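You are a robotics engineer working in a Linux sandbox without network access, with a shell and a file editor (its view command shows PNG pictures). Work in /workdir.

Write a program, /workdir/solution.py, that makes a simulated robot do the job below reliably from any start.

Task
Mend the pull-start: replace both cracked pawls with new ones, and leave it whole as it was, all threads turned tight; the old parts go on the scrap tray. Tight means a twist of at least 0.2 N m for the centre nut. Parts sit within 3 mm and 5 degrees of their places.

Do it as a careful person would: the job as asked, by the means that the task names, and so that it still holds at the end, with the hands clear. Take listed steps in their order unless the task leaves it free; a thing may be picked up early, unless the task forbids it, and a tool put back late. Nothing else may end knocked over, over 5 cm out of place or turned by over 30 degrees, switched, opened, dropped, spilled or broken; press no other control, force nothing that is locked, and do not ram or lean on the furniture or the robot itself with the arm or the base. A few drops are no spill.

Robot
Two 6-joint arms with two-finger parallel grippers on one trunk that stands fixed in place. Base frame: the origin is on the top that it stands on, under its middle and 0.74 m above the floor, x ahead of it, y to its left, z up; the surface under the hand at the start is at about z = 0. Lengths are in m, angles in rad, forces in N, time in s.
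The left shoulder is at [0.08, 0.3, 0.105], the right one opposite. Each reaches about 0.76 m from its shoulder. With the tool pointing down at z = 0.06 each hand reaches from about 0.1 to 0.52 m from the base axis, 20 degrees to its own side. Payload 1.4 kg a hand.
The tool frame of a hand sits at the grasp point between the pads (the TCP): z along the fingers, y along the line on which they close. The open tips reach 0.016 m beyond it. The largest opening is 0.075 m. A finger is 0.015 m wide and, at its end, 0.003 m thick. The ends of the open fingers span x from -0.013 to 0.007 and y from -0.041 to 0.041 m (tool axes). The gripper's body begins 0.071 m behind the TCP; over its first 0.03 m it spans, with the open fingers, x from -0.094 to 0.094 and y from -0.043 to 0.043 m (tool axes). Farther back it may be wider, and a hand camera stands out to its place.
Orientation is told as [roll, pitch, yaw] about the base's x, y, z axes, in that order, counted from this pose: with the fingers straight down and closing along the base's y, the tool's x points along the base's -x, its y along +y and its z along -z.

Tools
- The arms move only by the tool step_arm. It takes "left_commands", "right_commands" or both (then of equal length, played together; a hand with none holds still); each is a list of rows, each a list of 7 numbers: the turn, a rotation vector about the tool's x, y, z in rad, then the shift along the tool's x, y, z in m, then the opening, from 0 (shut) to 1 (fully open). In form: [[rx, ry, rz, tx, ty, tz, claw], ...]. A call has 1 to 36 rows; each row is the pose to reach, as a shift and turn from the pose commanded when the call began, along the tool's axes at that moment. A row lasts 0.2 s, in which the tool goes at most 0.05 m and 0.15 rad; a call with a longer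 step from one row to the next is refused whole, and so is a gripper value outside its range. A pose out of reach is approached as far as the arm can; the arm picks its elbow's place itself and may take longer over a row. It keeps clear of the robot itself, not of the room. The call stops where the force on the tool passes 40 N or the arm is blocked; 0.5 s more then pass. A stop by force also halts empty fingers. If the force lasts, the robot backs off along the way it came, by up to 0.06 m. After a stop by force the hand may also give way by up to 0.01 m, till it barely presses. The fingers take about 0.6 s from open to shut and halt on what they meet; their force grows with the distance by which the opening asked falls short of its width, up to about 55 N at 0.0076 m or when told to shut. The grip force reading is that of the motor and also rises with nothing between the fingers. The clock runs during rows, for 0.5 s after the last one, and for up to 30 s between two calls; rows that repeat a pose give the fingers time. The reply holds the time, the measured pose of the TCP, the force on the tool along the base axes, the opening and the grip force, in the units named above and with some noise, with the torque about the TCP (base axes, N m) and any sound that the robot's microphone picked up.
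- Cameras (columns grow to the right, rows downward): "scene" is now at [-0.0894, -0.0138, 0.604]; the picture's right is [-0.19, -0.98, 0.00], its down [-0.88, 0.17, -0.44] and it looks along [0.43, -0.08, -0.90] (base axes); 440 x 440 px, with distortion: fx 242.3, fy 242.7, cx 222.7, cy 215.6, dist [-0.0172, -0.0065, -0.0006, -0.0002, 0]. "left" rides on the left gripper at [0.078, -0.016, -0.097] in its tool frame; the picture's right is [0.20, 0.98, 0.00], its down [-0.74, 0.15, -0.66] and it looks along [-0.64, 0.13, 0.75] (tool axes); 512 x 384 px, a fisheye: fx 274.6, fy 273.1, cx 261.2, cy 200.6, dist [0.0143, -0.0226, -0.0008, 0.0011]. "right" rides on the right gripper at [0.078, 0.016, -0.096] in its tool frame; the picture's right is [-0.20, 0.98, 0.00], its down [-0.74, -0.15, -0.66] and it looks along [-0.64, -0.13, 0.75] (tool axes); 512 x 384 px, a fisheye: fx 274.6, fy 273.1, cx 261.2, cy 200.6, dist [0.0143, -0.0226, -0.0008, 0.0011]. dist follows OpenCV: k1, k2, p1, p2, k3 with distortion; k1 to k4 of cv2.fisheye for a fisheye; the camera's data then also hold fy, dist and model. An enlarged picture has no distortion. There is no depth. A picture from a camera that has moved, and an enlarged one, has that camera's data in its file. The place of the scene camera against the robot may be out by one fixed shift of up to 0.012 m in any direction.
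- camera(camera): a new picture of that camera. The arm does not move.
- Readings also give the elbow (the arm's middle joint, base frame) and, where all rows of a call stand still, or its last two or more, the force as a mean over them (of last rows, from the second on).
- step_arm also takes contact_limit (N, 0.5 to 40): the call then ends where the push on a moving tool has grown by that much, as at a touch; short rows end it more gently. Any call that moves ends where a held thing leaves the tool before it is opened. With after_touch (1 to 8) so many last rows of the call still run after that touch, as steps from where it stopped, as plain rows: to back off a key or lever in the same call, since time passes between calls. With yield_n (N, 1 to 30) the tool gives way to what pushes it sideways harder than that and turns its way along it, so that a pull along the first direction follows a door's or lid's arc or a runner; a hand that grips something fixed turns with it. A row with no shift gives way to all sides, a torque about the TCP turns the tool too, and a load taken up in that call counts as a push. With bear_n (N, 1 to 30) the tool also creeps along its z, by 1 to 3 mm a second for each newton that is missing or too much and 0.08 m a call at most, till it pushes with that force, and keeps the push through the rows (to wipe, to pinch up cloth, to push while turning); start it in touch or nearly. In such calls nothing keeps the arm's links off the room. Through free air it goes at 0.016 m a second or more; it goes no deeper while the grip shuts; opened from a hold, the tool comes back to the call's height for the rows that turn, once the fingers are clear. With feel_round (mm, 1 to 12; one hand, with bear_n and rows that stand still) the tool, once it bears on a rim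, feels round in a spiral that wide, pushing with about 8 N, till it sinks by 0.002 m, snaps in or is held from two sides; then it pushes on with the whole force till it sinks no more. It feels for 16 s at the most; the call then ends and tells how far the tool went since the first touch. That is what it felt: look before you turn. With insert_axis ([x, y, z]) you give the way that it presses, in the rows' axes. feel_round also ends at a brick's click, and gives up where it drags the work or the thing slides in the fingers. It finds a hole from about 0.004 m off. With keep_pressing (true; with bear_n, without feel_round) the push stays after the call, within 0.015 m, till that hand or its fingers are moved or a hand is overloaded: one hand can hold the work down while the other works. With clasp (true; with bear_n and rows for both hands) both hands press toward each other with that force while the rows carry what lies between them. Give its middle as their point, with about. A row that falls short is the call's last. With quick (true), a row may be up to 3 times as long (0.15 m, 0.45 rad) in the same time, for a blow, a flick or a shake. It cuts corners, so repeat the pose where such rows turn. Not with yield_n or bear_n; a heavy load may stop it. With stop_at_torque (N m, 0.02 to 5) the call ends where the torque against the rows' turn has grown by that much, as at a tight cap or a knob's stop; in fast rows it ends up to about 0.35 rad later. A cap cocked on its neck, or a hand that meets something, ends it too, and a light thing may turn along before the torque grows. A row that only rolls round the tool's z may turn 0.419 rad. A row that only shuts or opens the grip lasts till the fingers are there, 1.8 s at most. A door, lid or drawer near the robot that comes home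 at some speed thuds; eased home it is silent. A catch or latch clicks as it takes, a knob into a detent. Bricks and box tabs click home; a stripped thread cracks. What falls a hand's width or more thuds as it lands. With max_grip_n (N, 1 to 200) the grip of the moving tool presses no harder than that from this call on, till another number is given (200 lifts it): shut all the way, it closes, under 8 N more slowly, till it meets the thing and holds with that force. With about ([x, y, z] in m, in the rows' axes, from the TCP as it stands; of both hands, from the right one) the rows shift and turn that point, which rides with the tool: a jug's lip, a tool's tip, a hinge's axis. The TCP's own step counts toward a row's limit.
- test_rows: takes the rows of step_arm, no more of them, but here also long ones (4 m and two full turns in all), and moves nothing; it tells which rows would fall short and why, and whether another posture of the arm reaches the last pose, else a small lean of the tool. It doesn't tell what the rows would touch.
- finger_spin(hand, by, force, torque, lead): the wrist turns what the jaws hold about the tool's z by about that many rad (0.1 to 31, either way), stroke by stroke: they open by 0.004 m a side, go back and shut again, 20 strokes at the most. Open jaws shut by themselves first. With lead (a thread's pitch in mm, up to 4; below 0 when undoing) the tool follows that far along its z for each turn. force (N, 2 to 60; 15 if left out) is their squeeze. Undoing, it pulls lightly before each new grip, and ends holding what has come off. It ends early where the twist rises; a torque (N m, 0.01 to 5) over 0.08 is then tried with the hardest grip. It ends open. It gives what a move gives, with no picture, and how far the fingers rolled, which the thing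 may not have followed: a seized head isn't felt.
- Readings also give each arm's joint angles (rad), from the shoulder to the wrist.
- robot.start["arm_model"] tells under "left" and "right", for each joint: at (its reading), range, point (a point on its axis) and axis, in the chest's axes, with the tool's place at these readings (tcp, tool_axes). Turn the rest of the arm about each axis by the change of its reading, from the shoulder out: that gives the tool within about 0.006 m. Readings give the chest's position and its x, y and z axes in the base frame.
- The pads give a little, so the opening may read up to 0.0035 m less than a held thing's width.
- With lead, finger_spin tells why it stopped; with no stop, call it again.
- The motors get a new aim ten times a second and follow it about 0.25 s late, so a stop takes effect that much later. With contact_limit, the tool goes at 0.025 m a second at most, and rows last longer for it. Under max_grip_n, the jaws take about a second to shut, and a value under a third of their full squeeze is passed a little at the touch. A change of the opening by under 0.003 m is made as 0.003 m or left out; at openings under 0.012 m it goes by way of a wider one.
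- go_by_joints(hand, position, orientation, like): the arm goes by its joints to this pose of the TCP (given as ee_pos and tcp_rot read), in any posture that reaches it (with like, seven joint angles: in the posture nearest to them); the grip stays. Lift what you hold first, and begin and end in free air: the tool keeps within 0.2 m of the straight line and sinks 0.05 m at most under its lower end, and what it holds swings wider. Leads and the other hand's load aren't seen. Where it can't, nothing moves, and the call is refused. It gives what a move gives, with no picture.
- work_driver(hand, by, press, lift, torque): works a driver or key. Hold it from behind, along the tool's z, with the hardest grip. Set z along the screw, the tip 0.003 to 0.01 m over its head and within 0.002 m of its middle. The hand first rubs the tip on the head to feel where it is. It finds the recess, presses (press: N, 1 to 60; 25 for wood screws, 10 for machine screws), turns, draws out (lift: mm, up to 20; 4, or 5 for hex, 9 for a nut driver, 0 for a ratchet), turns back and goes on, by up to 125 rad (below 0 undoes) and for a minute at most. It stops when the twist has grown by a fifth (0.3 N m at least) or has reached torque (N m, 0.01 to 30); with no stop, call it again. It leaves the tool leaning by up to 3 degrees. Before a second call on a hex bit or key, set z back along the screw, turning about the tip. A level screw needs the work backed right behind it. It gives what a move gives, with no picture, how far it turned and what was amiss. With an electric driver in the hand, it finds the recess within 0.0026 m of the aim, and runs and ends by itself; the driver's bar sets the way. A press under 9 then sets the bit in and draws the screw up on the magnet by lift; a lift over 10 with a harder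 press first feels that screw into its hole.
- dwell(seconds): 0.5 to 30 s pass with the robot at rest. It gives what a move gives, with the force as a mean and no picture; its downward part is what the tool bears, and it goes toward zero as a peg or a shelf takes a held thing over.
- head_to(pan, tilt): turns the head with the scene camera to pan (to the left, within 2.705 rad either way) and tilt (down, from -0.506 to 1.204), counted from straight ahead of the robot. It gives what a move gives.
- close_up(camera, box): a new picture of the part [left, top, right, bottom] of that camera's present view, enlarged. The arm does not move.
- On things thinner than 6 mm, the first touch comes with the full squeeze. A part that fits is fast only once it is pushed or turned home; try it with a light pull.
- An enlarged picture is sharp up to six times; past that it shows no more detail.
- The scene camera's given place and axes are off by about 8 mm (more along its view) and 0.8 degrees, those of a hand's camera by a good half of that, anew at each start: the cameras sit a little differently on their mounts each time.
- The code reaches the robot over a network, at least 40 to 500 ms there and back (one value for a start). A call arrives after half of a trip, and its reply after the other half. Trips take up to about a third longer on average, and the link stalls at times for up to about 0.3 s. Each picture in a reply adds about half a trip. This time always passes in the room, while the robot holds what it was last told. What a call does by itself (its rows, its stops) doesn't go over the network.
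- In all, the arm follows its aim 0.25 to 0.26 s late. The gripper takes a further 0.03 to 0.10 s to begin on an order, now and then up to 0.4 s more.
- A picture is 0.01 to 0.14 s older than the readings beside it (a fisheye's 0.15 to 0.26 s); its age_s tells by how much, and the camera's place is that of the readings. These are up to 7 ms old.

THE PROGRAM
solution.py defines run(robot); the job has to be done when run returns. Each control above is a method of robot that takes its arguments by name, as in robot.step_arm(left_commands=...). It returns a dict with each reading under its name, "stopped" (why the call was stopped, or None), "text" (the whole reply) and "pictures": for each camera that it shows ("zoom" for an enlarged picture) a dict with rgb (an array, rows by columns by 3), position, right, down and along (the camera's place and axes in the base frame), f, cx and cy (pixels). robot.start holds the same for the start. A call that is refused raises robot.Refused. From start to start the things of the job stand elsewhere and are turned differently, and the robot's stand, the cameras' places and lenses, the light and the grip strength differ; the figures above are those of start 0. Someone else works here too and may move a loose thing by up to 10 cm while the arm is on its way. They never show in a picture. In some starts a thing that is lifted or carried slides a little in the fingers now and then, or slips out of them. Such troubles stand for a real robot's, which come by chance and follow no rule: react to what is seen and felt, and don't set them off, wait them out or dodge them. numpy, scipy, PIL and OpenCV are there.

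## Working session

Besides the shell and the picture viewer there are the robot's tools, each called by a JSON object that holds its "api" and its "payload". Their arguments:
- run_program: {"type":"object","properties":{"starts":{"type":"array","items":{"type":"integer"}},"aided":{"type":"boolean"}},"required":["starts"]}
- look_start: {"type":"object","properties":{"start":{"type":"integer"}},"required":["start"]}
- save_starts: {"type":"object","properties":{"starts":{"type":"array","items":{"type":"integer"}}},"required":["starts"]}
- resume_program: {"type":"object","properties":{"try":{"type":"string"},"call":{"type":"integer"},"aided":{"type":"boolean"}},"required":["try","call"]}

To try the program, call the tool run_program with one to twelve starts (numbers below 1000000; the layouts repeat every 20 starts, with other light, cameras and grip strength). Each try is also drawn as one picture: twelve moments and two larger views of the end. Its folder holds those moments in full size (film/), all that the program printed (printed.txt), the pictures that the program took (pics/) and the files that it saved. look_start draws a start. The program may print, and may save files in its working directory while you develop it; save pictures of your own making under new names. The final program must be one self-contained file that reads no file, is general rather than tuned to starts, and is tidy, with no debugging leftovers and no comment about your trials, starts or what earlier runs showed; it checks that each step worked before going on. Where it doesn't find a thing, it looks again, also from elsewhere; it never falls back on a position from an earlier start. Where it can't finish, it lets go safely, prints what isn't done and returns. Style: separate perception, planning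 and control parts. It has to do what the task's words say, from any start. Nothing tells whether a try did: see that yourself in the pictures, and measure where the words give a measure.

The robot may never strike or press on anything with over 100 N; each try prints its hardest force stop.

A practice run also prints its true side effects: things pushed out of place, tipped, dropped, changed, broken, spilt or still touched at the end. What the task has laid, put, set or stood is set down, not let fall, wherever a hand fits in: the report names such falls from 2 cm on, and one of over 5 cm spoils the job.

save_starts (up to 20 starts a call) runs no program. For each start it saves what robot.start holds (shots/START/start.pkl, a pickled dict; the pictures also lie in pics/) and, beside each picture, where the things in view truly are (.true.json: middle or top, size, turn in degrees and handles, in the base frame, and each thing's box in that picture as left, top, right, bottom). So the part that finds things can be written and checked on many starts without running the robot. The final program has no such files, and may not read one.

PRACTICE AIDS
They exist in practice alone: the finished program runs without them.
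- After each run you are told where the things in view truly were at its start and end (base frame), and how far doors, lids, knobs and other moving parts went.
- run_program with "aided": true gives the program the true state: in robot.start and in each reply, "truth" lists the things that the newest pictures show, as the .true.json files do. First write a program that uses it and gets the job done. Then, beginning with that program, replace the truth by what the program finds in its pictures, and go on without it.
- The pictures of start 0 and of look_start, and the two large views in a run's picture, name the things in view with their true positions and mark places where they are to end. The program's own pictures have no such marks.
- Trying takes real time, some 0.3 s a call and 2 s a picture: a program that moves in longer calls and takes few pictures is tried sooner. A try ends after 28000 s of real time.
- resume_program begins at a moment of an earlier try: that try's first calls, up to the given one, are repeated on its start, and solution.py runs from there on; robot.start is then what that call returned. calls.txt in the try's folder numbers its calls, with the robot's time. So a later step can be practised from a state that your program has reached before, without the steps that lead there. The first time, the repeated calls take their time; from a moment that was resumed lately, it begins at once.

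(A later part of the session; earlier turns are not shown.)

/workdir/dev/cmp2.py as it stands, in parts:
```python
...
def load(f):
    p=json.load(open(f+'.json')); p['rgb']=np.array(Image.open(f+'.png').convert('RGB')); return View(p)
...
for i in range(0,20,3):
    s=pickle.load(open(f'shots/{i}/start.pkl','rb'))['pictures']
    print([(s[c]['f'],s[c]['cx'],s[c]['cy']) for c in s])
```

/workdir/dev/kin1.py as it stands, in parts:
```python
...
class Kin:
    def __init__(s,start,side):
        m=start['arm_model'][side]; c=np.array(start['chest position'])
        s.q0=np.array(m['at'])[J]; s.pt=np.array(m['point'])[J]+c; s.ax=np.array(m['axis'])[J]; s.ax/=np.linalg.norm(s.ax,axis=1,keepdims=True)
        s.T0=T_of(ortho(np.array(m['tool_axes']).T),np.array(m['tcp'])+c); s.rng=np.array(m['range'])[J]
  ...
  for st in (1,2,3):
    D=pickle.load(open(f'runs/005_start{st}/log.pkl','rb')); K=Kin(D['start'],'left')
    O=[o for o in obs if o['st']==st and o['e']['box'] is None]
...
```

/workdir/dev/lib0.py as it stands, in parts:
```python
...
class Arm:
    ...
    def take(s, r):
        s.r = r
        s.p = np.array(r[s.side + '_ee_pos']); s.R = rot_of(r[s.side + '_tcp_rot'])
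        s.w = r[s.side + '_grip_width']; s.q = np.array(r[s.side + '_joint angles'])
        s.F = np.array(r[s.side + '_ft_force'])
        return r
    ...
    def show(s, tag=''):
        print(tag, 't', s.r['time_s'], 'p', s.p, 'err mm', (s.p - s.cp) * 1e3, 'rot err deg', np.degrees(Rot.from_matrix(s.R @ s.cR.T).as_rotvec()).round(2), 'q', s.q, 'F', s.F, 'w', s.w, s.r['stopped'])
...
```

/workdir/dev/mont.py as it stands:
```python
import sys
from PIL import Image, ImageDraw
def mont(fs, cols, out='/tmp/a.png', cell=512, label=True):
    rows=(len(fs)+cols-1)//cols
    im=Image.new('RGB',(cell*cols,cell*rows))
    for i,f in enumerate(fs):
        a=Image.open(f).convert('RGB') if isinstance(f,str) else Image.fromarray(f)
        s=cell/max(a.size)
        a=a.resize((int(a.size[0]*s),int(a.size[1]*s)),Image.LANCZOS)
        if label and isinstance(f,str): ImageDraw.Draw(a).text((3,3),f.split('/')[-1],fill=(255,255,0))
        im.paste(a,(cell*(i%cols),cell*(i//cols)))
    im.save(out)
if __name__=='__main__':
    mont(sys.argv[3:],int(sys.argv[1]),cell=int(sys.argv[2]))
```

```bash
mkdir -p /workdir/src; cd /workdir; cat > src/10_geometry.py <<'EOF'
"""Replace the two cracked pawls of a pull-start and put it together again.

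Perception  fits outlines of the known parts to the pictures.  The housing's green rim is the
            reference that ties the head camera and both (inexact) arms to one frame.
Control     moves the soft arms in that frame, making up for their friction.
Planning    picks arms, grips and places, and runs the steps of the job, checking each of them.

Poses are 4 x 4 matrices in metres; a twist is a rotation vector followed by a shift.
"""
from collections import namedtuple

import cv2
import numpy as np
from scipy import ndimage
from scipy.spatial.transform import Rotation

MM = 0.001
DEG = np.pi / 180
UP = np.array([0.0, 0.0, 1.0])


class Trouble(Exception):
    """A step of the job could not be done."""


# ---------------------------------------------------------------------------------------------
# Geometry
# ---------------------------------------------------------------------------------------------

def pose_of(rotation=np.eye(3), position=(0, 0, 0)):
    pose = np.eye(4)
    pose[:3, :3] = rotation
    pose[:3, 3] = position
    return pose


def shift(x=0.0, y=0.0, z=0.0):
    return pose_of(position=(x, y, z))


def turn(vector):
    return pose_of(cv2.Rodrigues(np.array(vector, float))[0])


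def flat(x, y, z, yaw=0.0):
    """The pose of a thing that lies level."""
    return shift(x, y, z) @ turn(UP * yaw)


def inverse(pose):
    return pose_of(pose[:3, :3].T, -pose[:3, :3].T @ pose[:3, 3])


def carry(pose, points):
    return np.asarray(points) @ pose[:3, :3].T + pose[:3, 3]


def from_twist(twist):
    return shift(*twist[3:]) @ turn(twist[:3])


def to_twist(pose):
    return np.r_[Rotation.from_matrix(pose[:3, :3]).as_rotvec(), pose[:3, 3]]


def blend(start, end, share):
    return start @ from_twist(share * to_twist(inverse(start) @ end))


def yaw_of(pose):
    return np.arctan2(pose[1, 0], pose[0, 0])


def tilt_of(pose):
    return np.arccos(np.clip(pose[2, 2], -1, 1))


def wrap(angle):
    return (angle + np.pi) % (2 * np.pi) - np.pi


def unit(vectors):
    return vectors / (np.linalg.norm(vectors, axis=-1, keepdims=True) + 1e-12)


def apart(first, second):
    """The level distance between two poses."""
    return np.linalg.norm(first[:2, 3] - second[:2, 3])


def spread(angles, lengths):
    """Standard deviations of a twist, from degrees and millimetres."""
    return np.r_[np.ones(3) * angles * DEG, np.ones(3) * lengths * MM]


def square_up(matrix):
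    left, _, right = np.linalg.svd(matrix)
    return left @ right


POINTING_DOWN = pose_of(np.diag([-1.0, 1.0, -1.0]))
EOF
cat > src/20_view.py <<'EOF'


# ---------------------------------------------------------------------------------------------
# Perception: pictures, and outlines fitted to them
# ---------------------------------------------------------------------------------------------

SHADES = {
    "green": lambda r, g, b: g - b,
    "brass": lambda r, g, b: np.minimum(r, g) - b,
    "red": lambda r, g, b: r - g,
    "brown": lambda r, g, b: r - b,
    "light": lambda r, g, b: (r + g + b) / 3,
}


class View:
    """One picture with its lens, and the best known pose of its camera."""

    def __init__(self, picture):
        self.rgb = np.asarray(picture["rgb"], np.float32)
        self.size = np.array(self.rgb.shape[1::-1])
        self.focal = np.array([picture["f"], picture.get("fy", picture["f"])])
        self.centre = np.array([picture["cx"], picture["cy"]]) - 0.5
        self.model = picture.get("model")
        self.dist = np.array(picture.get("dist", np.zeros(5)), float)
        axes = np.array([picture["right"], picture["down"], picture["along"]]).T
        self.told_pose = pose_of(square_up(axes), picture["position"])
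        self.pose = self.told_pose
        self._shades = {"colour": self.rgb}

    def shade(self, name):
        if name not in self._shades:
            self._shades[name] = SHADES[name](*np.moveaxis(self.rgb, -1, 0))
        return self._shades[name]

    def _bend(self, angle):
        return 1 + sum(k * angle ** (2 * n + 2) for n, k in enumerate(self.dist[:4]))

    def lens(self, points):
        """Pixels of points that are given in the camera's axes."""
        if self.model == "fisheye":
            off_axis = np.hypot(points[..., 0], points[..., 1]) + 1e-12
            angle = np.arctan2(off_axis, points[..., 2])
            plane = points[..., :2] * (angle * self._bend(angle) / off_axis)[..., None]
        else:
            plane = points[..., :2] / np.maximum(points[..., 2:], MM)
            if self.model == "radial":
                k1, k2, p1, p2, k3 = self.dist
                x, y = plane[..., 0], plane[..., 1]
                r2 = x * x + y * y
                gain = 1 + r2 * (k1 + r2 * (k2 + r2 * k3))
                plane = np.stack([x * gain + 2 * p1 * x * y + p2 * (r2 + 2 * x * x),
                                  y * gain + p1 * (r2 + 2 * y * y) + 2 * p2 * x * y], -1)
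        return plane * self.focal + self.centre

    def pixels(self, points, pose=np.eye(4)):
        return self.lens(carry(inverse(self.pose) @ pose, points))

    def rays(self, pixels):
        plane = (np.asarray(pixels, float) - self.centre) / self.focal
        if self.model == "fisheye":
            radius = np.linalg.norm(plane, axis=-1, keepdims=True) + 1e-12
            angle = radius
            for _ in range(8):
                angle = radius / self._bend(angle)
            rays = np.concatenate([plane * np.sin(angle) / radius, np.cos(angle)], -1)
        else:
            rays = np.concatenate([plane, np.ones_like(plane[..., :1])], -1)
            for _ in range(5):
                rays[..., :2] += plane - (self.lens(rays) - self.centre) / self.focal
        return unit(rays) @ self.pose[:3, :3].T

    def on_level(self, pixels, height):
        """The points at the given height that these pixels show."""
        rays = self.rays(pixels)
        eye = self.pose[:3, 3]
        return eye + rays * (height - eye[2]) / np.minimum(rays[..., 2:], -0.02)

    def shows(self, pixels, margin=4):
        return np.all((pixels > margin) & (pixels < self.size - 1 - margin), axis=-1)

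    def pixels_per_mm(self, pose):
        return self.focal[0] * MM / np.linalg.norm(pose[:3, 3] - self.pose[:3, 3])


def sample(image, pixels):
    grid = pixels.reshape(-1, pixels.shape[-2], 2).astype(np.float32)
    values = cv2.remap(image, grid[..., 0], grid[..., 1], cv2.INTER_LINEAR,
                       borderMode=cv2.BORDER_REPLICATE)
    return values.reshape(pixels.shape[:-1] + image.shape[2:])


# Points on a thing's edges, in its own axes.  Going outward the shade falls (sense 1), rises
# (sense -1) or changes either way (sense 0).
Edges = namedtuple("Edges", "points outward tangent sense")
Fit = namedtuple("Fit", "pose information support count")


def join(*edges):
    return Edges(*(np.concatenate(field) for field in zip(*edges)))


def only(edges, chosen):
    return Edges(*(field[chosen] for field in edges))


def arc(radius, height, angles, centre=(0, 0), sense=1):
    outward = np.stack([np.cos(angles), np.sin(angles), 0 * angles], -1)
    return Edges(np.r_[centre, height] + radius * outward, outward, np.cross(UP, outward),
                 np.full(len(angles), sense))


def line(start, end, outward, count, sense=1):
    start, end = np.array(start, float), np.array(end, float)
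    shares = (np.arange(count)[:, None] + 0.5) / count
    return Edges(start + shares * (end - start), np.tile(unit(np.array(outward, float)), (count, 1)),
                 np.tile(unit(end - start), (count, 1)), np.full(count, sense))


def facing(edges, eye):
    """How far the wall under each edge point is turned to the eye, from -1 to 1."""
    return np.sum(unit(eye - edges.points) * edges.outward, -1)


def drawn(view, edges, pose):
    """The pixels of the edges, and their outward directions in the picture."""
    pixels = view.pixels(edges.points, pose)
    along = unit(view.pixels(edges.points + 1e-4 * edges.tangent, pose) - pixels)
    out = view.pixels(edges.points + 1e-4 * edges.outward, pose) - pixels
    normals = np.stack([along[:, 1], -along[:, 0]], -1)
    return pixels, normals * np.where(np.sum(normals * out, -1) < 0, -1, 1)[:, None]


def signed(slopes, sense):
    """Edge strength from the slopes of a shade (or of all three colours) going outward."""
    if slopes.ndim == 3:
        return np.linalg.norm(slopes, axis=-1) / np.sqrt(3)
    return np.where(sense[:, None] == 0, np.abs(slopes), -slopes * sense[:, None])


def find_edges(image, pixels, normals, sense, reach):
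    """For each pixel, the offset along its normal to the best edge, and that edge's strength."""
    step = 0.5
    offsets = np.arange(-reach - 3, reach + 3.01, step)
    lines = pixels[:, None] + offsets[None, :, None] * normals[:, None]
    sideways = np.stack([-normals[:, 1], normals[:, 0]], -1)[:, None]
    profiles = sum(sample(image, lines + k * sideways) for k in (-1, 0, 1)) / 3
    slopes = ndimage.gaussian_filter1d(profiles, 1 / step, axis=1, order=1) / step
    strength, offsets = signed(slopes, sense)[:, 5:-5], offsets[5:-5]
    before, here, after = strength[:, :-2], strength[:, 1:-1], strength[:, 2:]
    peaks = np.where((here >= before) & (here >= after), here, 0)
    best = np.argmax(peaks / (1 + (offsets[1:-1] / reach) ** 2), axis=1)
    a, b, c = (field[np.arange(len(best)), best] for field in (before, peaks, after))
    fine = np.clip(0.5 * (a - c) / np.minimum(a - 2 * b + c, -1e-6), -1, 1)
    return offsets[1:-1][best] + step * fine, b


class Outline:
    """What a kind of thing looks like: its edges as seen from an eye, and the shade they show in."""
    shade = "colour"
    faintest = 3.0

    def edges(self, eye):
        raise NotImplementedError

    def visible(self, view, pose, hidden=None):
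        edges = self.edges(carry(inverse(pose), view.pose[:3, 3]))
        shown = view.shows(view.pixels(edges.points, pose))
        if hidden is not None:
            shown &= ~hidden(carry(pose, edges.points))
        return only(edges, shown)

    def slide(self, view, pose, reach, hidden=None):
        """Slides the outline over the picture by up to reach pixels: the best pose and its score."""
        edges = self.visible(view, pose, hidden)
        if len(edges.points) < 12:
            return pose, 0.0
        pixels, normals = drawn(view, edges, pose)
        step = max(1.0, reach / 14)
        steps = np.arange(-reach, reach + 0.1, step)
        moves = np.stack(np.meshgrid(steps, steps), -1).reshape(-1, 2)
        image = cv2.GaussianBlur(view.shade(self.shade), (0, 0), step)
        places = pixels[:, None] + moves[None]
        span = step * normals[:, None]
        rise = sample(image, places + span) - sample(image, places - span)
        strength = signed(rise, edges.sense)
        scores = np.mean(strength / (np.abs(strength) + 4 * self.faintest), axis=0)
        middle = pixels.mean(0)
        before, after = view.rays(np.array([middle, middle + moves[np.argmax(scores)]]))
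        distance = np.linalg.norm(carry(pose, edges.points).mean(0) - view.pose[:3, 3])
        return shift(*(distance * (after - before))) @ pose, scores.max()

    def fit(self, view, pose, doubt, reaches, expected=None, hidden=None, noise=0.6):
        """Refines a pose; doubt is how far it may be from the expected one, in the thing's axes."""
        expected = pose if expected is None else expected
        prior = np.diag(doubt ** -2.0)
        for reach in reaches:
            edges = self.visible(view, pose, hidden)
            if len(edges.points) < 12:
                return Fit(pose, prior * 0, 0.0, 0)
            pixels, normals = drawn(view, edges, pose)
            offsets, strength = find_edges(view.shade(self.shade), pixels, normals, edges.sense, reach)
            targets = pixels + offsets[:, None] * normals
            trust = np.clip(strength / self.faintest - 0.7, 0, 1)

            def misses(trial):
                return np.sum((view.pixels(edges.points, trial) - targets) * normals, -1)

            for _ in range(4):
                miss = misses(pose)
                slopes = np.stack([misses(pose @ from_twist(nudge)) - miss
                                   for nudge in np.eye(6) * 1e-6], -1) / 1e-6
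                weights = trust / (1 + (miss / (0.3 * reach)) ** 2) / max(noise, 0.2 * reach) ** 2
                information = slopes.T @ (weights[:, None] * slopes)
                pull = slopes.T @ (weights * miss) + prior @ to_twist(inverse(expected) @ pose)
                pose = pose @ from_twist(-np.linalg.solve(information + prior, pull))
        agree = (np.abs(misses(pose)) < 0.5 * reach) & (trust > 0.3)
        return Fit(pose, information, agree.mean(), int(agree.sum()))
EOF
cat > dev/fing2.py <<'EOF'
import sys,pickle
exec(open('/workdir/src/10_geometry.py').read()); exec(open('/workdir/src/20_view.py').read())
np.set_printoptions(precision=2,suppress=True,linewidth=200)
from scipy.optimize import least_squares
g0=np.array([-4.5,0,15.0, -17,0,0, -27,0,-14,  7,3.2,14.5, 7.5,5.7,0, 8,7.7,-10,  7,1.4,16, 0,15.6])*MM
def model(g,w):
    out=[]
    for sg in (-1,1):
        f=lambda p:np.array([p[0],sg*(w/2+p[1]),p[2]])
        a0,a1,a2,b0,b1,b2,c=g[:21].reshape(7,3)
        out+=[line(f(a0),f(a1),[0,-sg,0],12,-1),line(f(a1),f(a2),[0,-sg,0],8,-1),line(f(b0),f(b1),[0,sg,0],12,-1),line(f(b1),f(b2),[0,sg,0],6,-1),
              line(f(c-[0,.0005,0]),f(c+[0,.0005,0]),[0,0,1],8,-1)]
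    return join(*out)
class Fing(Outline):
    shade='light';faintest=2.0
    def __init__(s,g,w): s.e=model(g,w)
    def edges(s,eye): return s.e
def rot_of(rpy): return pose_of(Rotation.from_euler('xyz',rpy).as_matrix())@POINTING_DOWN
obs=[]
for st in (1,2,3):
    d=pickle.load(open(f'runs/005_start{st}/log.pkl','rb'))['log']
    Ttc=np.mean([inverse(pose_of(e['R'],e['p']))@View(e['pic']).told_pose for e in d[26:]],0); Ttc[:3,:3]=square_up(Ttc[:3,:3])
    for i in (27,29,31):
        v=View(d[i]['pic']); v.pose=Ttc; F=Fing(g0,d[i]['w'])
        p,sc=F.slide(v,np.eye(4),45); fit=F.fit(v,p,spread(.5,5),(12,8,5,3,2),np.eye(4))
        print(st,i,round(sc,2),to_twist(fit.pose)*[57,57,57,1e3,1e3,1e3],fit.support)
        obs.append(dict(st=st,v=v,w=d[i]['w'],pose=fit.pose))
X=np.array([to_twist(o['pose']) for o in obs[::3]]);g=g0.copy()
for reach in (4,3,2,2):
    for o in obs:
        e=model(g,o['w']);px,n=drawn(o['v'],e,from_twist(X[o['st']-1]));d,s=find_edges(o['v'].shade('light'),px,n,e.sense,reach);o.update(t=px+d[:,None]*n,n=n,ok=s>1.5)
    sd=np.r_[np.ones(18)*1.5,0.001,1,0.001,1,1]*MM
    def f(x,split=False):
        r=[(np.sum((o['v'].pixels(model(x[:23],o['w']).points,from_twist(x[23:].reshape(3,6)[o['st']-1]))-o['t'])*o['n'],1)*o['ok']) for o in obs]
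        if split: return np.array(r)
        return np.r_[np.concatenate(r)/0.3,(x[:23]-g0)/sd,(x[23:].reshape(3,6)/spread(.3,5)).ravel()]
    s=least_squares(f,np.r_[g,X.ravel()],loss='soft_l1',x_scale=1e-3);g=s.x[:23];X=s.x[23:].reshape(3,6)
print((g[:21]*1e3).reshape(7,3));print(X*[57,57,57,1e3,1e3,1e3]);r=f(s.x,True);print(r.std(1));print(r.mean(0))
res=[]
for i in range(20):
    S=pickle.load(open(f'shots/{i}/start.pkl','rb'))
    for side in ('left','right'):
        v=View(S['pictures'][side]);T=rot_of(S[side+'_tcp_rot']);T[:3,3]=S[side+'_ee_pos'];v.pose=inverse(T)@v.told_pose
        F=Fing(g,S[side+'_grip_width']);p,sc=F.slide(v,np.eye(4),22);fit=F.fit(v,p,spread(.5,5),(5,3,2,1.5),np.eye(4))
        res.append(np.r_[to_twist(fit.pose)*[57,57,57,1e3,1e3,1e3],fit.support])
res=np.array(res)
for k in (0,1):
    r=res[k::2];r=r[r[:,6]>0.7];print(len(r),r.mean(0),r.std(0),abs(r).max(0))
print(res[2:8:2])
EOF
python3 dev/fing2.py
```

```text
1 27 0.72 [ 0.62  1.25  0.28 -2.89 -0.59 -1.19] 0.8695652173913043
1 29 0.67 [ 0.52  1.22  0.22 -2.93 -0.64 -1.15] 0.8369565217391305
1 31 0.63 [ 0.17  1.08 -0.05 -2.94 -0.68 -1.02] 0.8043478260869565
2 27 0.6 [ 0.53  1.5   0.13 -4.52  7.58  1.33] 0.8804347826086957
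2 29 0.71 [ 0.31  1.16  0.03 -4.06  7.37  0.66] 0.8586956521739131
2 31 0.67 [-0.91 -0.59 -1.06 -7.55  8.67  6.36] 0.717391304347826
3 27 0.71 [ 0.03  1.24  0.58 -1.64 -0.4  -4.4 ] 0.8804347826086957
3 29 0.65 [-0.01  1.03  0.64 -1.95 -0.35 -3.94] 0.8260869565217391
3 31 0.61 [-0.18  0.72  0.28 -2.31 -0.29 -3.38] 0.7717391304347826
[[ -3.76  -0.04  14.35]
 [-16.06   0.07   1.22]
 [-28.59   0.93 -12.6 ]
 [  7.93   2.87  14.77]
 [  7.79   5.65  -0.28]
 [  7.7    7.51 -10.32]
 [  7.     1.4   16.  ]]
[[ 0.43  0.01  0.05 -3.28 -0.69 -0.74]
 [ 0.3   0.13 -0.22 -4.85  7.42  1.75]
 [-0.1  -0.09  0.48 -2.12 -0.44 -3.93]]
[0.09 0.13 0.18 0.21 0.41 0.1  0.22 0.28 0.28]
[-0.08  0.12  0.   -0.    0.02  0.03 -0.06 -0.04 -0.03  0.13 -0.03  0.02  0.03 -0.01 -0.09  0.08 -0.02  0.02  0.06  0.04  0.03  0.    0.05  0.07  0.04  0.06  0.04  0.06  0.04 -0.03 -0.02 -0.02 -0.01
 -0.01 -0.05 -0.05  0.02  0.02  0.    0.    0.02  0.   -0.   -0.   -0.01  0.    0.03  0.06  0.04  0.05  0.01  0.03  0.   -0.03 -0.01 -0.02  0.    0.05  0.06  0.01  0.01  0.02 -0.01 -0.01  0.01 -0.02
 -0.05 -0.04 -0.04 -0.08 -0.04 -0.06 -0.03 -0.    0.01 -0.02  0.03 -0.   -0.03 -0.04 -0.   -0.02  0.01 -0.01  0.    0.    0.    0.    0.    0.    0.    0.  ]
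20 [ 0.23  0.14  0.15 -2.42  0.12  0.32  1.  ] [0.18 0.12 0.22 3.86 3.39 3.67 0.01] [0.51 0.35 0.45 9.87 7.24 7.33 1.  ]
19 [-0.26  0.09 -0.19 -3.15 -0.89  0.26  0.94] [0.22 0.1  0.29 4.05 2.6  4.46 0.06] [0.78 0.23 0.64 9.63 5.96 9.29 1.  ]
[[ 0.39  0.07  0.19 -3.36 -0.75 -1.02  1.  ]
 [ 0.51  0.2   0.36 -4.37  7.1   1.44  0.97]
 [ 0.06  0.15  0.38 -1.99 -0.38 -3.83  1.  ]]
```

```bash
cd /workdir; cat > src/25_outlines.py <<'EOF'


# ---------------------------------------------------------------------------------------------
# Perception: the shapes of the things.  Heights of the housing count from the table.
# ---------------------------------------------------------------------------------------------

BOARD_TOP = 11 * MM
TIP = 16 * MM                      # how far the fingers reach beyond the tool point
FULL_OPENING = 75 * MM
TURN = np.arange(0, 360, 3) * DEG


class Rim(Outline):
    """The green rim of the housing with its three lugs."""
    shade = "green"
    height, inner, outer = 35.2 * MM, 70.06 * MM, 76 * MM

    def __init__(self):
        between_lugs = np.abs(wrap(3 * TURN)) > 45 * DEG
        outside, holes = [arc(self.outer, self.height, TURN[between_lugs])], []
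        for number, angle in enumerate(np.array([0, 120, 240]) * DEG):
            way = np.array([np.cos(angle), np.sin(angle)])
            around = np.arange(-80, 81, 10) * DEG
            if number == 0:                    # the rope's guide stands out beyond this lug
                around = around[np.abs(around) > 65 * DEG]
            outside.append(arc(9.94 * MM, self.height, angle + around, 82.2 * MM * way))
            holes.append(arc(2.9 * MM, self.height, TURN[::8], 84.3 * MM * way, sense=-1))
        self.inside = arc(self.inner, 36.05 * MM, TURN, sense=-1)
        self.outside, self.holes = join(*outside), join(*holes)

    def edges(self, eye):
        return join(self.inside, only(self.outside, facing(self.outside, eye) < 0),
                    only(self.holes, facing(self.holes, eye) > 0))


class Fingers(Outline):
    """The ends of the two dark fingers, in the tool's axes."""
    shade = "light"
    faintest = 2.0
    # Corners of one finger: x, y beyond its pad, z.
    far_edge = np.array([[-6.4, 0, 14.35], [-18.7, 0.07, 1.2], [-31.2, 0.9, -12.6]]) * MM
    back = np.array([[5.3, 2.87, 14.8], [5.2, 5.65, -0.3], [5.1, 7.5, -10.3]]) * MM
    point = np.array([[4.4, 0.9, 16], [4.4, 1.9, 16]]) * MM

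    def __init__(self, opening):
        lines = []
        for side in (-1, 1):
            far, back, point = ((corners + [0, opening / 2, 0]) * [1, side, 1]
                                for corners in (self.far_edge, self.back, self.point))
            lines += [line(*far[:2], (0, -side, 0), 12, -1), line(*far[1:], (0, -side, 0), 8, -1),
                      line(*back[:2], (0, side, 0), 12, -1), line(*back[1:], (0, side, 0), 6, -1),
                      line(*point, UP, 8, -1)]
        self.lines = join(*lines)

    def edges(self, eye):
        return self.lines


def behind_fingers(tool, opening, eye):
    """A test for points that the fingers may hide from the eye."""
    to_tool = inverse(tool)
    eye = carry(to_tool, eye)

    def hidden(points):
        points = carry(to_tool, points)
        x, y, z = np.moveaxis(points[:, None] + np.linspace(0.01, 0.7, 90)[:, None]
                              * (eye - points)[:, None], -1, 0)
        rise = TIP - z
        depth = np.abs(y) - opening / 2
        thickness = np.maximum(3.5 * MM + 0.19 * rise, 0.42 * rise - 2 * MM)
        inside = ((rise > -0.7 * MM) & (depth > -0.5 * MM) & (depth < thickness + 0.7 * MM)
                  & (x < 6.5 * MM + 0.07 * rise) & (x > -7.5 * MM - 0.95 * rise))
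        body = (z < -55 * MM) & (x < 20 * MM)
        return (inside | body).any(1)
    return hidden


RIM = Rim()
EOF
cat > src/40_arm.py <<'EOF'


# ---------------------------------------------------------------------------------------------
# Control: the arms
# ---------------------------------------------------------------------------------------------

JOINTS = [0, 1, 3, 4, 5, 6]        # the third of the seven readings belongs to no joint


class Linkage:
    """An arm's geometry, as the robot's own readings have it."""

    def __init__(self, start, side):
        model, chest = start["arm_model"][side], np.array(start["chest position"])
        self.rest = np.array(model["at"])[JOINTS]
        self.limits = np.array(model["range"])[JOINTS]
        self.points = np.array(model["point"])[JOINTS] + chest
        self.axes = unit(np.array(model["axis"])[JOINTS])
        self.tool = pose_of(square_up(np.array(model["tool_axes"]).T), np.array(model["tcp"]) + chest)

    def chain(self, joints):
        """The tool's pose, and a point on each joint's axis with that axis."""
        pose, points, axes = np.eye(4), np.empty((6, 3)), np.empty((6, 3))
        for n, (point, axis, angle) in enumerate(zip(self.points, self.axes, joints - self.rest)):
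            points[n], axes[n] = carry(pose, point), pose[:3, :3] @ axis
            step = turn(axis * angle)
            step[:3, 3] = point - step[:3, :3] @ point
            pose = pose @ step
        return pose @ self.tool, points, axes

    def pose(self, joints):
        return self.chain(joints)[0]

    def jacobian(self, joints):
        pose, points, axes = self.chain(joints)
        return np.vstack([axes.T, np.cross(axes, pose[:3, 3] - points).T])

    def weight_torques(self, joints):
        """Roughly what the arm's own weight asks of each joint, in N m."""
        pose, points, axes = self.chain(joints)
        middles = np.vstack([(points[1:4] + points[2:5]) / 2, points[5], carry(pose, (-0.03, 0, -0.1))])
        weights = np.outer([1.4, 1.0, 0.45, 0.4, 0.8], -9.81 * UP)
        return np.array([np.cross(middles[max(n - 1, 0):] - points[n], weights[max(n - 1, 0):]).sum(0)
                         @ axes[n] for n in range(6)])

    def solve(self, goal, joints, pose=None):
        """The joint angles near these that bring the tool to the goal, or None."""
        for _ in range(25):
            now = (pose or self.pose)(joints)
            miss = np.r_[to_twist(goal @ inverse(now))[:3], goal[:3, 3] - now[:3, 3]]
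            if np.abs(miss).max() < 1e-5:
                return joints
            jacobian = self.jacobian(joints)
            step = np.linalg.solve(jacobian.T @ jacobian + 1e-6 * np.eye(6), jacobian.T @ miss)
            joints = joints + step / max(1.0, np.abs(step).max() / 0.5)
        return None

    def margin(self, joints):
        return min((joints - self.limits[:, 0]).min(), (self.limits[:, 1] - joints).min())


class Calibration:
    """A Kalman filter for where the tool truly is, given the joints' readings.

    Its state: the joints' zero errors, their give under weight, the pose of the arm's foot, the
    pose of the hand on the wrist, and a small drift that only holds near the last sighting.
    """
    DRIFT = spread([0.12, 0.12, 0.25], 0.4)

    def __init__(self, linkage):
        self.linkage = linkage
        self.state = np.r_[np.zeros(6), np.array([0, 0.1, 0.15, 1.1, 0.8, 0]) * DEG, np.zeros(18)]
        self.cover = np.diag(np.r_[np.full(6, 1.8 * DEG), np.array([0.01, 0.1, 0.15, 0.4, 0.5, 0.01]) * DEG,
                                   spread([0.4, 0.4, 1.0], [10, 10, 3]), spread(0.4, 1.0), self.DRIFT] ** 2)

    def pose(self, joints, state=None):
        zero, give, foot, hand, drift = np.split(self.state if state is None else state, 5)
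        bent = joints + zero + give * self.linkage.weight_torques(joints)
        return from_twist(foot) @ self.linkage.pose(bent) @ from_twist(hand + drift)

    def _slopes(self, joints):
        back = inverse(self.pose(joints))
        return np.stack([to_twist(back @ self.pose(joints, self.state + nudge))
                         for nudge in np.eye(30) * 1e-6], -1) / 1e-6

    def doubt(self, joints):
        """The covariance of the tool's pose, in its own axes."""
        slopes = self._slopes(joints)
        return slopes @ self.cover @ slopes.T

    def moved(self, joint_travel):
        keep = 0.9 * np.exp(-joint_travel / 0.3)
        self.state[24:] *= keep
        self.cover[24:] *= keep
        self.cover[:, 24:] *= keep
        self.cover[24:, 24:] += (1 - keep ** 2) * np.diag(self.DRIFT ** 2)

    def sighted(self, joints, tool, cover):
        """Takes in a measured pose of the tool, with its covariance in the tool's axes."""
        slopes = self._slopes(joints)
        miss = to_twist(inverse(self.pose(joints)) @ tool)
        gain = self.cover @ slopes.T @ np.linalg.inv(slopes @ self.cover @ slopes.T + cover)
        self.state += gain @ miss
        self.cover = (np.eye(30) - gain @ slopes) @ self.cover


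def twist_map(pose):
    """Turns a twist in the axes of a frame at this pose into the same motion in the outer axes."""
    rotation = pose[:3, :3]
    return np.block([[rotation, np.zeros((3, 3))], [np.cross(pose[:3, 3], rotation.T).T, rotation]])


class Arm:
    """One arm: moves its tool to true poses, leading each joint by as much as its friction holds."""
    ROW_SHIFT, ROW_TURN = 30 * MM, 0.13

    def __init__(self, robot, side):
        self.robot, self.side = robot, side
        self.linkage = Linkage(robot.start, side)
        self.calibration = Calibration(self.linkage)
        self.joints = self.linkage.rest
        self.read(robot.start)
        self.aim = self.joints
        self.claw = 1.0
        self.lead = np.outer([-1, 1], [0.006, 0.007, 0.007, 0.007, 0.005, 0.008])
        self.told_mount = inverse(self.told) @ View(robot.start["pictures"][side]).told_pose
        self.mount = self.told_mount

    def read(self, reply):
        self.reply = reply
        self.told = (shift(*reply[self.side + "_ee_pos"])
                     @ pose_of(Rotation.from_euler("xyz", reply[self.side + "_tcp_rot"]).as_matrix())
                     @ POINTING_DOWN)
        coarse = np.array(reply[self.side + "_joint angles"])[JOINTS]
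        fine = self.linkage.solve(self.told, coarse)
        joints = coarse if fine is None else fine
        self.calibration.moved(np.abs(joints - self.joints).max())
        self.joints = joints
        self.opening = reply[self.side + "_grip_width"]
        self.force = np.array(reply[self.side + "_ft_force"])
        self.moment = np.array(reply[self.side + "_moment"])
        return reply

    @property
    def pose(self):
        return self.calibration.pose(self.joints)

    @property
    def neutral(self):
        return self.lead.mean(0)

    def solve(self, goal, near=None):
        """Joint angles for a true pose; the wrist is first turned the way that stays in its range."""
        if near is None:
            foot, rest = self.linkage.points[0], self.linkage.rest
            bearing = np.arctan2(goal[1, 3] - foot[1], goal[0, 3] - foot[0])
            roll = wrap(yaw_of(goal @ POINTING_DOWN) - bearing)
            near = rest + np.r_[bearing * self.linkage.axes[0, 2], 0, 0, 0, 0, roll * self.linkage.axes[5, 2]]
        return self.linkage.solve(goal, near, self.calibration.pose)

    def margin(self, goal):
        joints = self.solve(goal)
        return -1.0 if joints is None else self.linkage.margin(joints)

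    def play(self, aims, claws=None, **options):
        """Sends joint aims, a row each."""
        claws = [self.claw] * len(aims) if claws is None else claws
        for first in range(0, len(aims), 18):
            back = inverse(self.linkage.pose(self.aim))
            part = [np.clip(aim, *(self.linkage.limits + [0.003, -0.003]).T) for aim in aims[first:first + 18]]
            rows = [[float(value) for value in np.r_[to_twist(back @ self.linkage.pose(aim)), claw]]
                    for aim, claw in zip(part, claws[first:])]
            before = self.joints  # DEV
            self.read(self.robot.step_arm(**{self.side + "_commands": rows}, **options))
            self.aim, self.claw = part[-1], rows[-1][6]
            record("play", side=self.side, before=before, aims=np.array(part), q=self.joints, F=self.force, M=self.moment, w=self.opening, lead=self.lead.copy(), t=self.reply["time_s"], stopped=self.reply["stopped"], text=self.reply["text"], pose=self.pose)  # DEV
            if self.reply["stopped"]:
                self.aim = self.joints
                return False
        return True

    def route(self, goal, pace=1.0):
        """Joint angles, a row apart, along the straight way to the goal."""
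        start, end = self.pose, self.solve(goal)
        if end is None or self.linkage.margin(end) < -0.02:
            raise Trouble(f"the {self.side} arm cannot reach a place")
        twist = to_twist(inverse(start) @ goal)
        roll = max(np.abs(end - self.joints)[[0, 5]].sum(), np.linalg.norm(twist[:3]))
        rows = int(max(np.linalg.norm(twist[3:]) / self.ROW_SHIFT, roll / self.ROW_TURN) / pace) + 1
        route = []
        for share in np.arange(1, rows + 1) / rows:
            near = self.joints + share * (end - self.joints)
            pose = self.calibration.pose(near)
            pose[:3, 3] = start[:3, 3] + share * (goal[:3, 3] - start[:3, 3])
            joints = self.solve(pose, near)
            route.append(near if joints is None else joints)
        return route

    def follow(self, route, claw=None, learn=True):
        """Runs through the joint angles and comes to rest on the last, with the motors slack."""
        way, aims = np.zeros(6), []
        for step, joints in zip(np.diff([self.joints] + route, axis=0), route):
            way = np.where(np.abs(step) > 0.0004, np.sign(step), way)
            aims.append(joints + self.neutral + way * (self.lead[1] - self.neutral))
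        aims += [aims[-1]] * 2 + [route[-1] + self.neutral]
        done = self.play(aims, None if claw is None else [claw] * len(aims))
        if done and learn:
            short = np.clip(route[-1] - self.joints, -0.006, 0.006)
            self.lead += 0.6 * short * np.array([way < 0, way > 0])
        return done

    def move(self, goal, claw=None, pace=1.0, within=None):
        """Moves through free air; with within, goes on till the tool point is that near the goal."""
        done = self.follow(self.route(goal, pace), claw)
        for _ in range(6 if within else 0):
            miss = to_twist(inverse(self.pose) @ goal)
            if not done or np.linalg.norm(miss[3:]) + 0.03 * np.linalg.norm(miss[:3]) < within:
                break
            done = self.follow(self.route(goal))
        record("move", side=self.side, goal=goal, miss=to_twist(inverse(self.pose) @ goal))  # DEV
        return done

    def set_opening(self, opening, **options):
        self.play([self.aim] * 3, [float(np.clip(opening / FULL_OPENING, 0, 1))] * 3, **options)
EOF
cat > dev/devhead.py <<'EOF'


import pickle, time
np.set_printoptions(precision=2, suppress=True, linewidth=220)
LOG = []
def record(kind, **fields):
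    LOG.append(dict(kind=kind, **fields))
def note(*words):
    LOG.append(dict(kind="note", text=" ".join(str(w) for w in words)))
def dm(twist):
    return np.asarray(twist) / spread(1, 1)
def dump(robot):
    pickle.dump(dict(log=LOG, start=dict(robot.start)), open("log.pkl", "wb"))
    open("notes.txt", "w").write("\n".join(e["text"] for e in LOG if e["kind"] == "note") + "\n")
EOF
cat > src/50_eyes.py <<'EOF'


# ---------------------------------------------------------------------------------------------
# Perception: looking with the head and with the hands
# ---------------------------------------------------------------------------------------------

def blobs(mask, least):
    """The pixels (column, row) of each connected patch, the largest first."""
    labels, count = ndimage.label(mask)
    sizes = np.bincount(labels.ravel(), minlength=count + 1)
    order = [n for n in np.argsort(-sizes) if n and sizes[n] >= least]
    return [np.argwhere(labels == n)[:, ::-1] for n in order[:12]]


def is_green(view):
    r, g, b = np.moveaxis(view.rgb, -1, 0)
    return (g - b > 0.3 * g) & (g - r > 0.12 * g) & (g > 25)


class Camera:
    """Takes whole and enlarged pictures."""

    def __init__(self, robot, name):
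        self.robot, self.name = robot, name
        self.whole = View(robot.start["pictures"][name])

    def take(self):
        self.whole = View(self.robot.camera(camera=self.name)["pictures"][self.name])
        return self.whole

    def enlarge(self, point, radius):
        """A close-up round a point of the last whole picture."""
        size = self.whole.size
        half = np.clip(radius / MM * self.whole.pixels_per_mm(shift(*point)), size[0] / 12, size[1] / 2 - 1)
        middle = np.clip(self.whole.pixels(np.array(point)), half, size - half)
        box = [int(value) for value in np.r_[middle - half, middle + half]]
        view = View(self.robot.close_up(camera=self.name, box=box)["pictures"]["zoom"])
        view.pose = self.whole.pose @ inverse(self.whole.told_pose) @ view.told_pose
        record("view", name=self.name, view=pack(view))  # DEV
        return view


class Head(Camera):
    """The scene camera, whose pose is put right by the rim."""

    def __init__(self, robot):
        super().__init__(robot, "scene")
        self.error = np.eye(4)

    def take(self):
        view = super().take()
        view.pose = view.told_pose @ self.error
        return view

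    def find_housing(self):
        """The pose of the housing, level and with its foot on the table's plane."""
        view = self.take()
        patches = blobs(ndimage.binary_closing(is_green(view), iterations=2), 60)
        for patch in patches[:4]:
            points = view.on_level(patch, Rim.height)[:, :2]
            low, high = points.min(0), points.max(0)
            if not 0.11 < (high - low).max() < 0.24:
                continue
            close = self.enlarge(np.r_[(low + high) / 2, Rim.height], 0.115)
            fit = self._fit_rim(close, (low + high) / 2)
            if fit.support > 0.6:
                housing = flat(*fit.pose[:2, 3], 0, yaw_of(fit.pose))
                self.error = inverse(close.told_pose) @ housing @ inverse(fit.pose) @ close.pose
                view.pose = view.told_pose @ self.error
                return housing
        return None

    @staticmethod
    def _fit_rim(view, middle):
        points = view.on_level(np.argwhere(is_green(view))[:, ::-1], Rim.height)[:, :2]
        for width in (0.03, 0.015, 0.008, 0.005):
            offsets = points - middle
            miss = np.linalg.norm(offsets, axis=1) - (Rim.inner + Rim.outer) / 2
            near = np.abs(miss) < width
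            if near.sum() < 50:
                return Fit(np.eye(4), None, 0.0, 0)
            middle = middle + np.linalg.lstsq(unit(offsets[near]), miss[near], rcond=None)[0]
        lugs = ((points - middle) @ [1, 1j])[(miss > 0.008) & (miss < 0.025)]
        third = np.angle(np.sum(unit(lugs[:, None]) ** 3)) / 3
        fits = [RIM.fit(view, flat(*middle, 0, third + k * 120 * DEG), spread(1.5, 12), (8, 5, 3, 2))
                for k in range(3)]
        # Of the three lugs, the first is the one with the green rope guide beyond it.
        guide = [sample(view.shade("green"), view.pixels([[[0.096, 0, 0.028]]], fit.pose)).item() for fit in fits]
        return fits[int(np.argmax(guide))]


class Hand(Camera):
    """An arm's camera.  Each whole picture that shows the rim corrects the arm's calibration."""

    def __init__(self, arm):
        super().__init__(arm.robot, arm.side)
        self.arm = arm
        self.housing = None

    def hidden(self):
        return behind_fingers(self.whole.pose @ inverse(self.arm.mount), self.arm.opening, self.whole.pose[:3, 3])

    def find_fingers(self, view, reach):
        """Measures where the camera sits on the hand; false if the fingers are not made out."""
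        view.pose, fingers = self.arm.mount, Fingers(self.arm.opening)
        start, _ = fingers.slide(view, np.eye(4), reach)
        fit = fingers.fit(view, start, spread(0.3, 5), (6, 4, 3, 2), np.eye(4))
        note("fingers", self.name, dm(to_twist(fit.pose)), round(fit.support, 2))  # DEV
        if fit.support > 0.75:
            self.arm.mount = inverse(fit.pose) @ self.arm.mount
        return fit.support > 0.75

    def look(self):
        """A whole picture; true if the rim in it has put the arm's pose right."""
        arm, view = self.arm, self.take()
        joints = arm.linkage.solve(view.told_pose @ inverse(arm.told_mount), arm.joints)
        view.pose = arm.pose @ arm.mount
        seen = self._sight_rim(view)
        view.pose = arm.pose @ arm.mount
        record("view", name=self.name, view=pack(view), joints=arm.joints, late=joints, opening=arm.opening, mount=arm.mount, seen=seen)  # DEV
        return seen

    def _sight_rim(self, view):
        arm, housing = self.arm, self.housing
        tool = arm.pose
        to_housing = twist_map(inverse(housing) @ tool)
        doubt = np.sqrt(np.diag(to_housing @ arm.calibration.doubt(arm.joints) @ to_housing.T))
        unsure = 3 * doubt[3:].max() / MM * view.pixels_per_mm(housing)
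        start = housing
        if unsure > 4:
            start, _ = RIM.slide(view, housing, min(unsure, 45), self.hidden())
        reaches = (9, 6, 4, 2.5, 1.5) if unsure > 8 else (5, 3, 1.5)
        fit = RIM.fit(view, start, 2 * doubt + spread(0.2, 1), reaches, housing, self.hidden(), noise=0.5)
        note("rim", self.name, round(unsure, 1), fit.count, round(fit.support, 2), dm(to_twist(inverse(tool) @ housing @ inverse(fit.pose) @ tool)))  # DEV
        if fit.count < 50 or fit.support < 0.6:
            return False
        to_tool = np.linalg.inv(to_housing)
        cover = to_tool @ np.linalg.inv(fit.information + np.diag(spread(20, 100) ** -2.0)) @ to_tool.T
        arm.calibration.sighted(arm.joints, housing @ inverse(fit.pose) @ tool,
                                cover + np.diag(spread(0.05, 0.05) ** 2))
        record("sighting", side=self.name, joints=arm.joints, tool=housing @ inverse(fit.pose) @ tool, cover=cover)  # DEV
        return True
EOF
cat >> dev/devhead.py <<'EOF'
def pack(view):
    return dict(rgb=view.rgb.astype(np.uint8), f=view.focal[0], fy=view.focal[1], cx=view.centre[0] + 0.5, cy=view.centre[1] + 0.5, model=view.model,
                dist=view.dist, right=view.told_pose[:3, 0], down=view.told_pose[:3, 1], along=view.told_pose[:3, 2], position=view.told_pose[:3, 3], pose=view.pose.copy())
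def unpack(p):
    view = View(p); view.pose = p["pose"].copy(); return view
EOF
cat > dev/build.py <<'EOF'
"""build.py [experiment.py] | build.py --final"""
import sys,glob,re
def source(dev=True,upto='99'):
    parts=[open(f).read() for f in sorted(glob.glob('/workdir/src/*.py')) if f.split('/')[-1][:2]<=upto]
    if dev: parts.insert(1,open('/workdir/dev/devhead.py').read())
    s=''.join(parts)
    if not dev: s=''.join(l for l in s.splitlines(True) if not l.rstrip().endswith('# DEV'))
    return s
if __name__=='__main__':
    if '--final' in sys.argv: s=source(False)
    else:
        s=source()+''.join('\n\n'+open(f).read() for f in sys.argv[1:])
        s+='''

_run = run
def run(robot):
    try:
        _run(robot)
    finally:
        dump(robot)
'''
    compile(s,'solution.py','exec'); open('/workdir/solution.py','w').write(s); print(len(s.splitlines()),'lines')
EOF
cat > dev/env.py <<'EOF'
import sys,glob; sys.path.insert(0,'/workdir/dev')
import build
exec(compile(build.source(),'src','exec'))
from mont import mont
def load(run):
    return pickle.load(open(sorted(glob.glob(f'/workdir/runs/{run}*/log.pkl'))[-1],'rb'))
class Fake:
    def __init__(s,start): s.start=start
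def overlay(view,outline,pose,hidden=None,gamma=0.7,scale=1,img=None,col=(255,0,255)):
    if img is None: img=cv2.resize((255*(view.rgb/255)**gamma).astype(np.uint8),None,fx=scale,fy=scale,interpolation=cv2.INTER_CUBIC)
    e=outline.visible(view,pose,hidden)
    for p in view.pixels(e.points,pose): cv2.circle(img,tuple(int(round(v*16)) for v in (p+.5)*scale-.5),10,col,-1,cv2.LINE_AA,4)
    return img
EOF
cat > /tmp/ws.py <<'EOF'
exec(open('/workdir/dev/env.py').read())
S=pickle.load(open('/workdir/shots/1/start.pkl','rb')); L=Arm(Fake(S),'left')
for z in (0.027,0.06,0.09,0.115,0.14):
    o=[]
    for yaw in (0,60,105):
        ok=[r for r in np.arange(0.08,0.56,0.01) if L.margin(flat(0.06+r,0.3,z,yaw*DEG)@POINTING_DOWN)>0.05]
        o.append((round(min(ok),2),round(max(ok),2)))
    print(z,np.array(o).tolist())
t=time.time(); L.route(flat(.265,.1,.115,-1.8)@POINTING_DOWN); print(time.time()-t)
EOF
python3 /tmp/ws.py
```

```text
0.027 [[0.08, 0.45], [0.08, 0.47], [0.08, 0.51]]
0.06 [[0.08, 0.43], [0.08, 0.45], [0.08, 0.49]]
0.09 [[0.08, 0.41], [0.08, 0.43], [0.09, 0.46]]
0.115 [[0.08, 0.38], [0.09, 0.4], [0.12, 0.43]]
0.14 [[0.11, 0.34], [0.13, 0.36], [0.16, 0.39]]
0.03443312644958496
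```

```bash
cd /workdir; cat > /tmp/e1.py <<'EOF'
def down(x,y,z,yaw): return flat(x,y,z,yaw*DEG)@POINTING_DOWN
def run(robot):
    head=Head(robot); H=head.find_housing(); note('housing',H[:3,3]*1e3,yaw_of(H)/DEG, dm(to_twist(head.error)))
    L=Arm(robot,'left'); eye=Hand(L); eye.housing=H
    eye.find_fingers(eye.whole,22)
    x,y=H[:2,3]
    L.move(down(x+0.02,y+0.18,0.11,-45),claw=0.6); eye.look()
    eye.find_fingers(eye.enlarge(carry(L.pose,(0,0,0.004)),0.04),15)
    for yaw in (-100,10,-45):
        L.move(down(x,y,0.115,yaw),within=0.0005); eye.look()
    L.move(down(x,y,0.11,-45),claw=0.5,within=0.0003); eye.look()
    L.move(down(x,y,0.09,-45),within=0.0003); eye.look()
    note('at nut',dm(to_twist(inverse(down(x,y,0.09,-45))@L.pose)))
    eye.enlarge((x,y,0.08),0.03)
    for k in range(4):
        r=robot.finger_spin(hand='left',by=-6.28,force=15,lead=-1.5,torque=0.8); L.read(r)
        note('\n'.join(l for l in r['text'].split('\n') if not l.startswith(('right','chest','head'))))
        eye.look(); note('pose',dm(to_twist(inverse(down(x,y,0.09,-45))@L.pose)))
        eye.enlarge((x,y,0.085),0.03)
        r=robot.camera(camera='scene'); note([ (t['name'],t['centre'],t['yaw']) for t in r['truth'] if 'nut' in t['name']] if isinstance(r['truth'],list) else r['truth'])
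        if L.opening<0.03: break
EOF
python3 dev/build.py /tmp/e1.py
```

```text
813 lines
```

{"api": "run_program", "payload": {"starts": [1], "aided": true}}

```text
start 1: the program ran to its end; ended at 297 s after 47 calls; force stops 0; side effects: none; picture: runs/006_start1/film.png
truly, at the start (base frame, m): white pawl middle [0.191, -0.127, 0.017], turned 5.0 degrees; white pawl middle [0.272, -0.137, 0.017], turned -106.0 degrees; pawl retainer middle [0.265, 0.1, 0.059], turned -90.0 degrees; centre nut middle [0.265, 0.1, 0.079], turned -90.0 degrees; cracked pawl middle [0.236, 0.086, 0.047], turned -105.0 degrees; cracked pawl middle [0.294, 0.114, 0.047], turned 75.0 degrees; scrap tray middle [0.383, -0.112, 0.024], turned 178.0 degrees; blue t-shirt middle [0.326, -0.417, 0.05], its own corners (two of the hem, then the upper outer ends) [[0.369, -0.318, 0.006], [0.35, -0.35, 0.005], [0.286, -0.32, 0.034], [0.301, -0.32, 0.008]], the middle of its top edge [0.305, -0.475, 0.082], 12% lying open; washing basket middle [0.32, -0.42, 0.045], turned 0.0 degrees; pull-start job board middle [0.3, 0.1, 0.005], turned -90.0 degrees; pull-start middle [0.291, 0.1, 0.046], turned -90.0 degrees; pull-start leaflet middle [0.586, 0.114, 0.133], turned -91.0 degrees
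truly, at the end (base frame, m): white pawl middle [0.191, -0.127, 0.017], turned 5.0 degrees; white pawl middle [0.272, -0.137, 0.017], turned -106.0 degrees; pawl retainer middle [0.259, 0.1, 0.059], turned -86.0 degrees; friction washer middle [0.259, 0.1, 0.068], turned -86.0 degrees; centre nut middle [0.259, 0.101, 0.084], turned -117.0 degrees; cracked pawl middle [0.231, 0.085, 0.047], turned -101.0 degrees; cracked pawl middle [0.287, 0.116, 0.047], turned 79.0 degrees; scrap tray middle [0.383, -0.112, 0.024], turned 178.0 degrees; pull-start middle [0.285, 0.102, 0.046], turned -86.0 degrees; pull-start job board middle [0.3, 0.1, 0.005], turned -90.0 degrees; blue t-shirt middle [0.326, -0.417, 0.05], its own corners (two of the hem, then the upper outer ends) [[0.369, -0.318, 0.006], [0.35, -0.35, 0.005], [0.286, -0.32, 0.034], [0.301, -0.32, 0.008]], the middle of its top edge [0.305, -0.475, 0.082], 12% lying open; washing basket middle [0.32, -0.42, 0.045], turned 0.0 degrees; pull-start leaflet middle [0.586, 0.114, 0.133], turned -91.0 degrees
```

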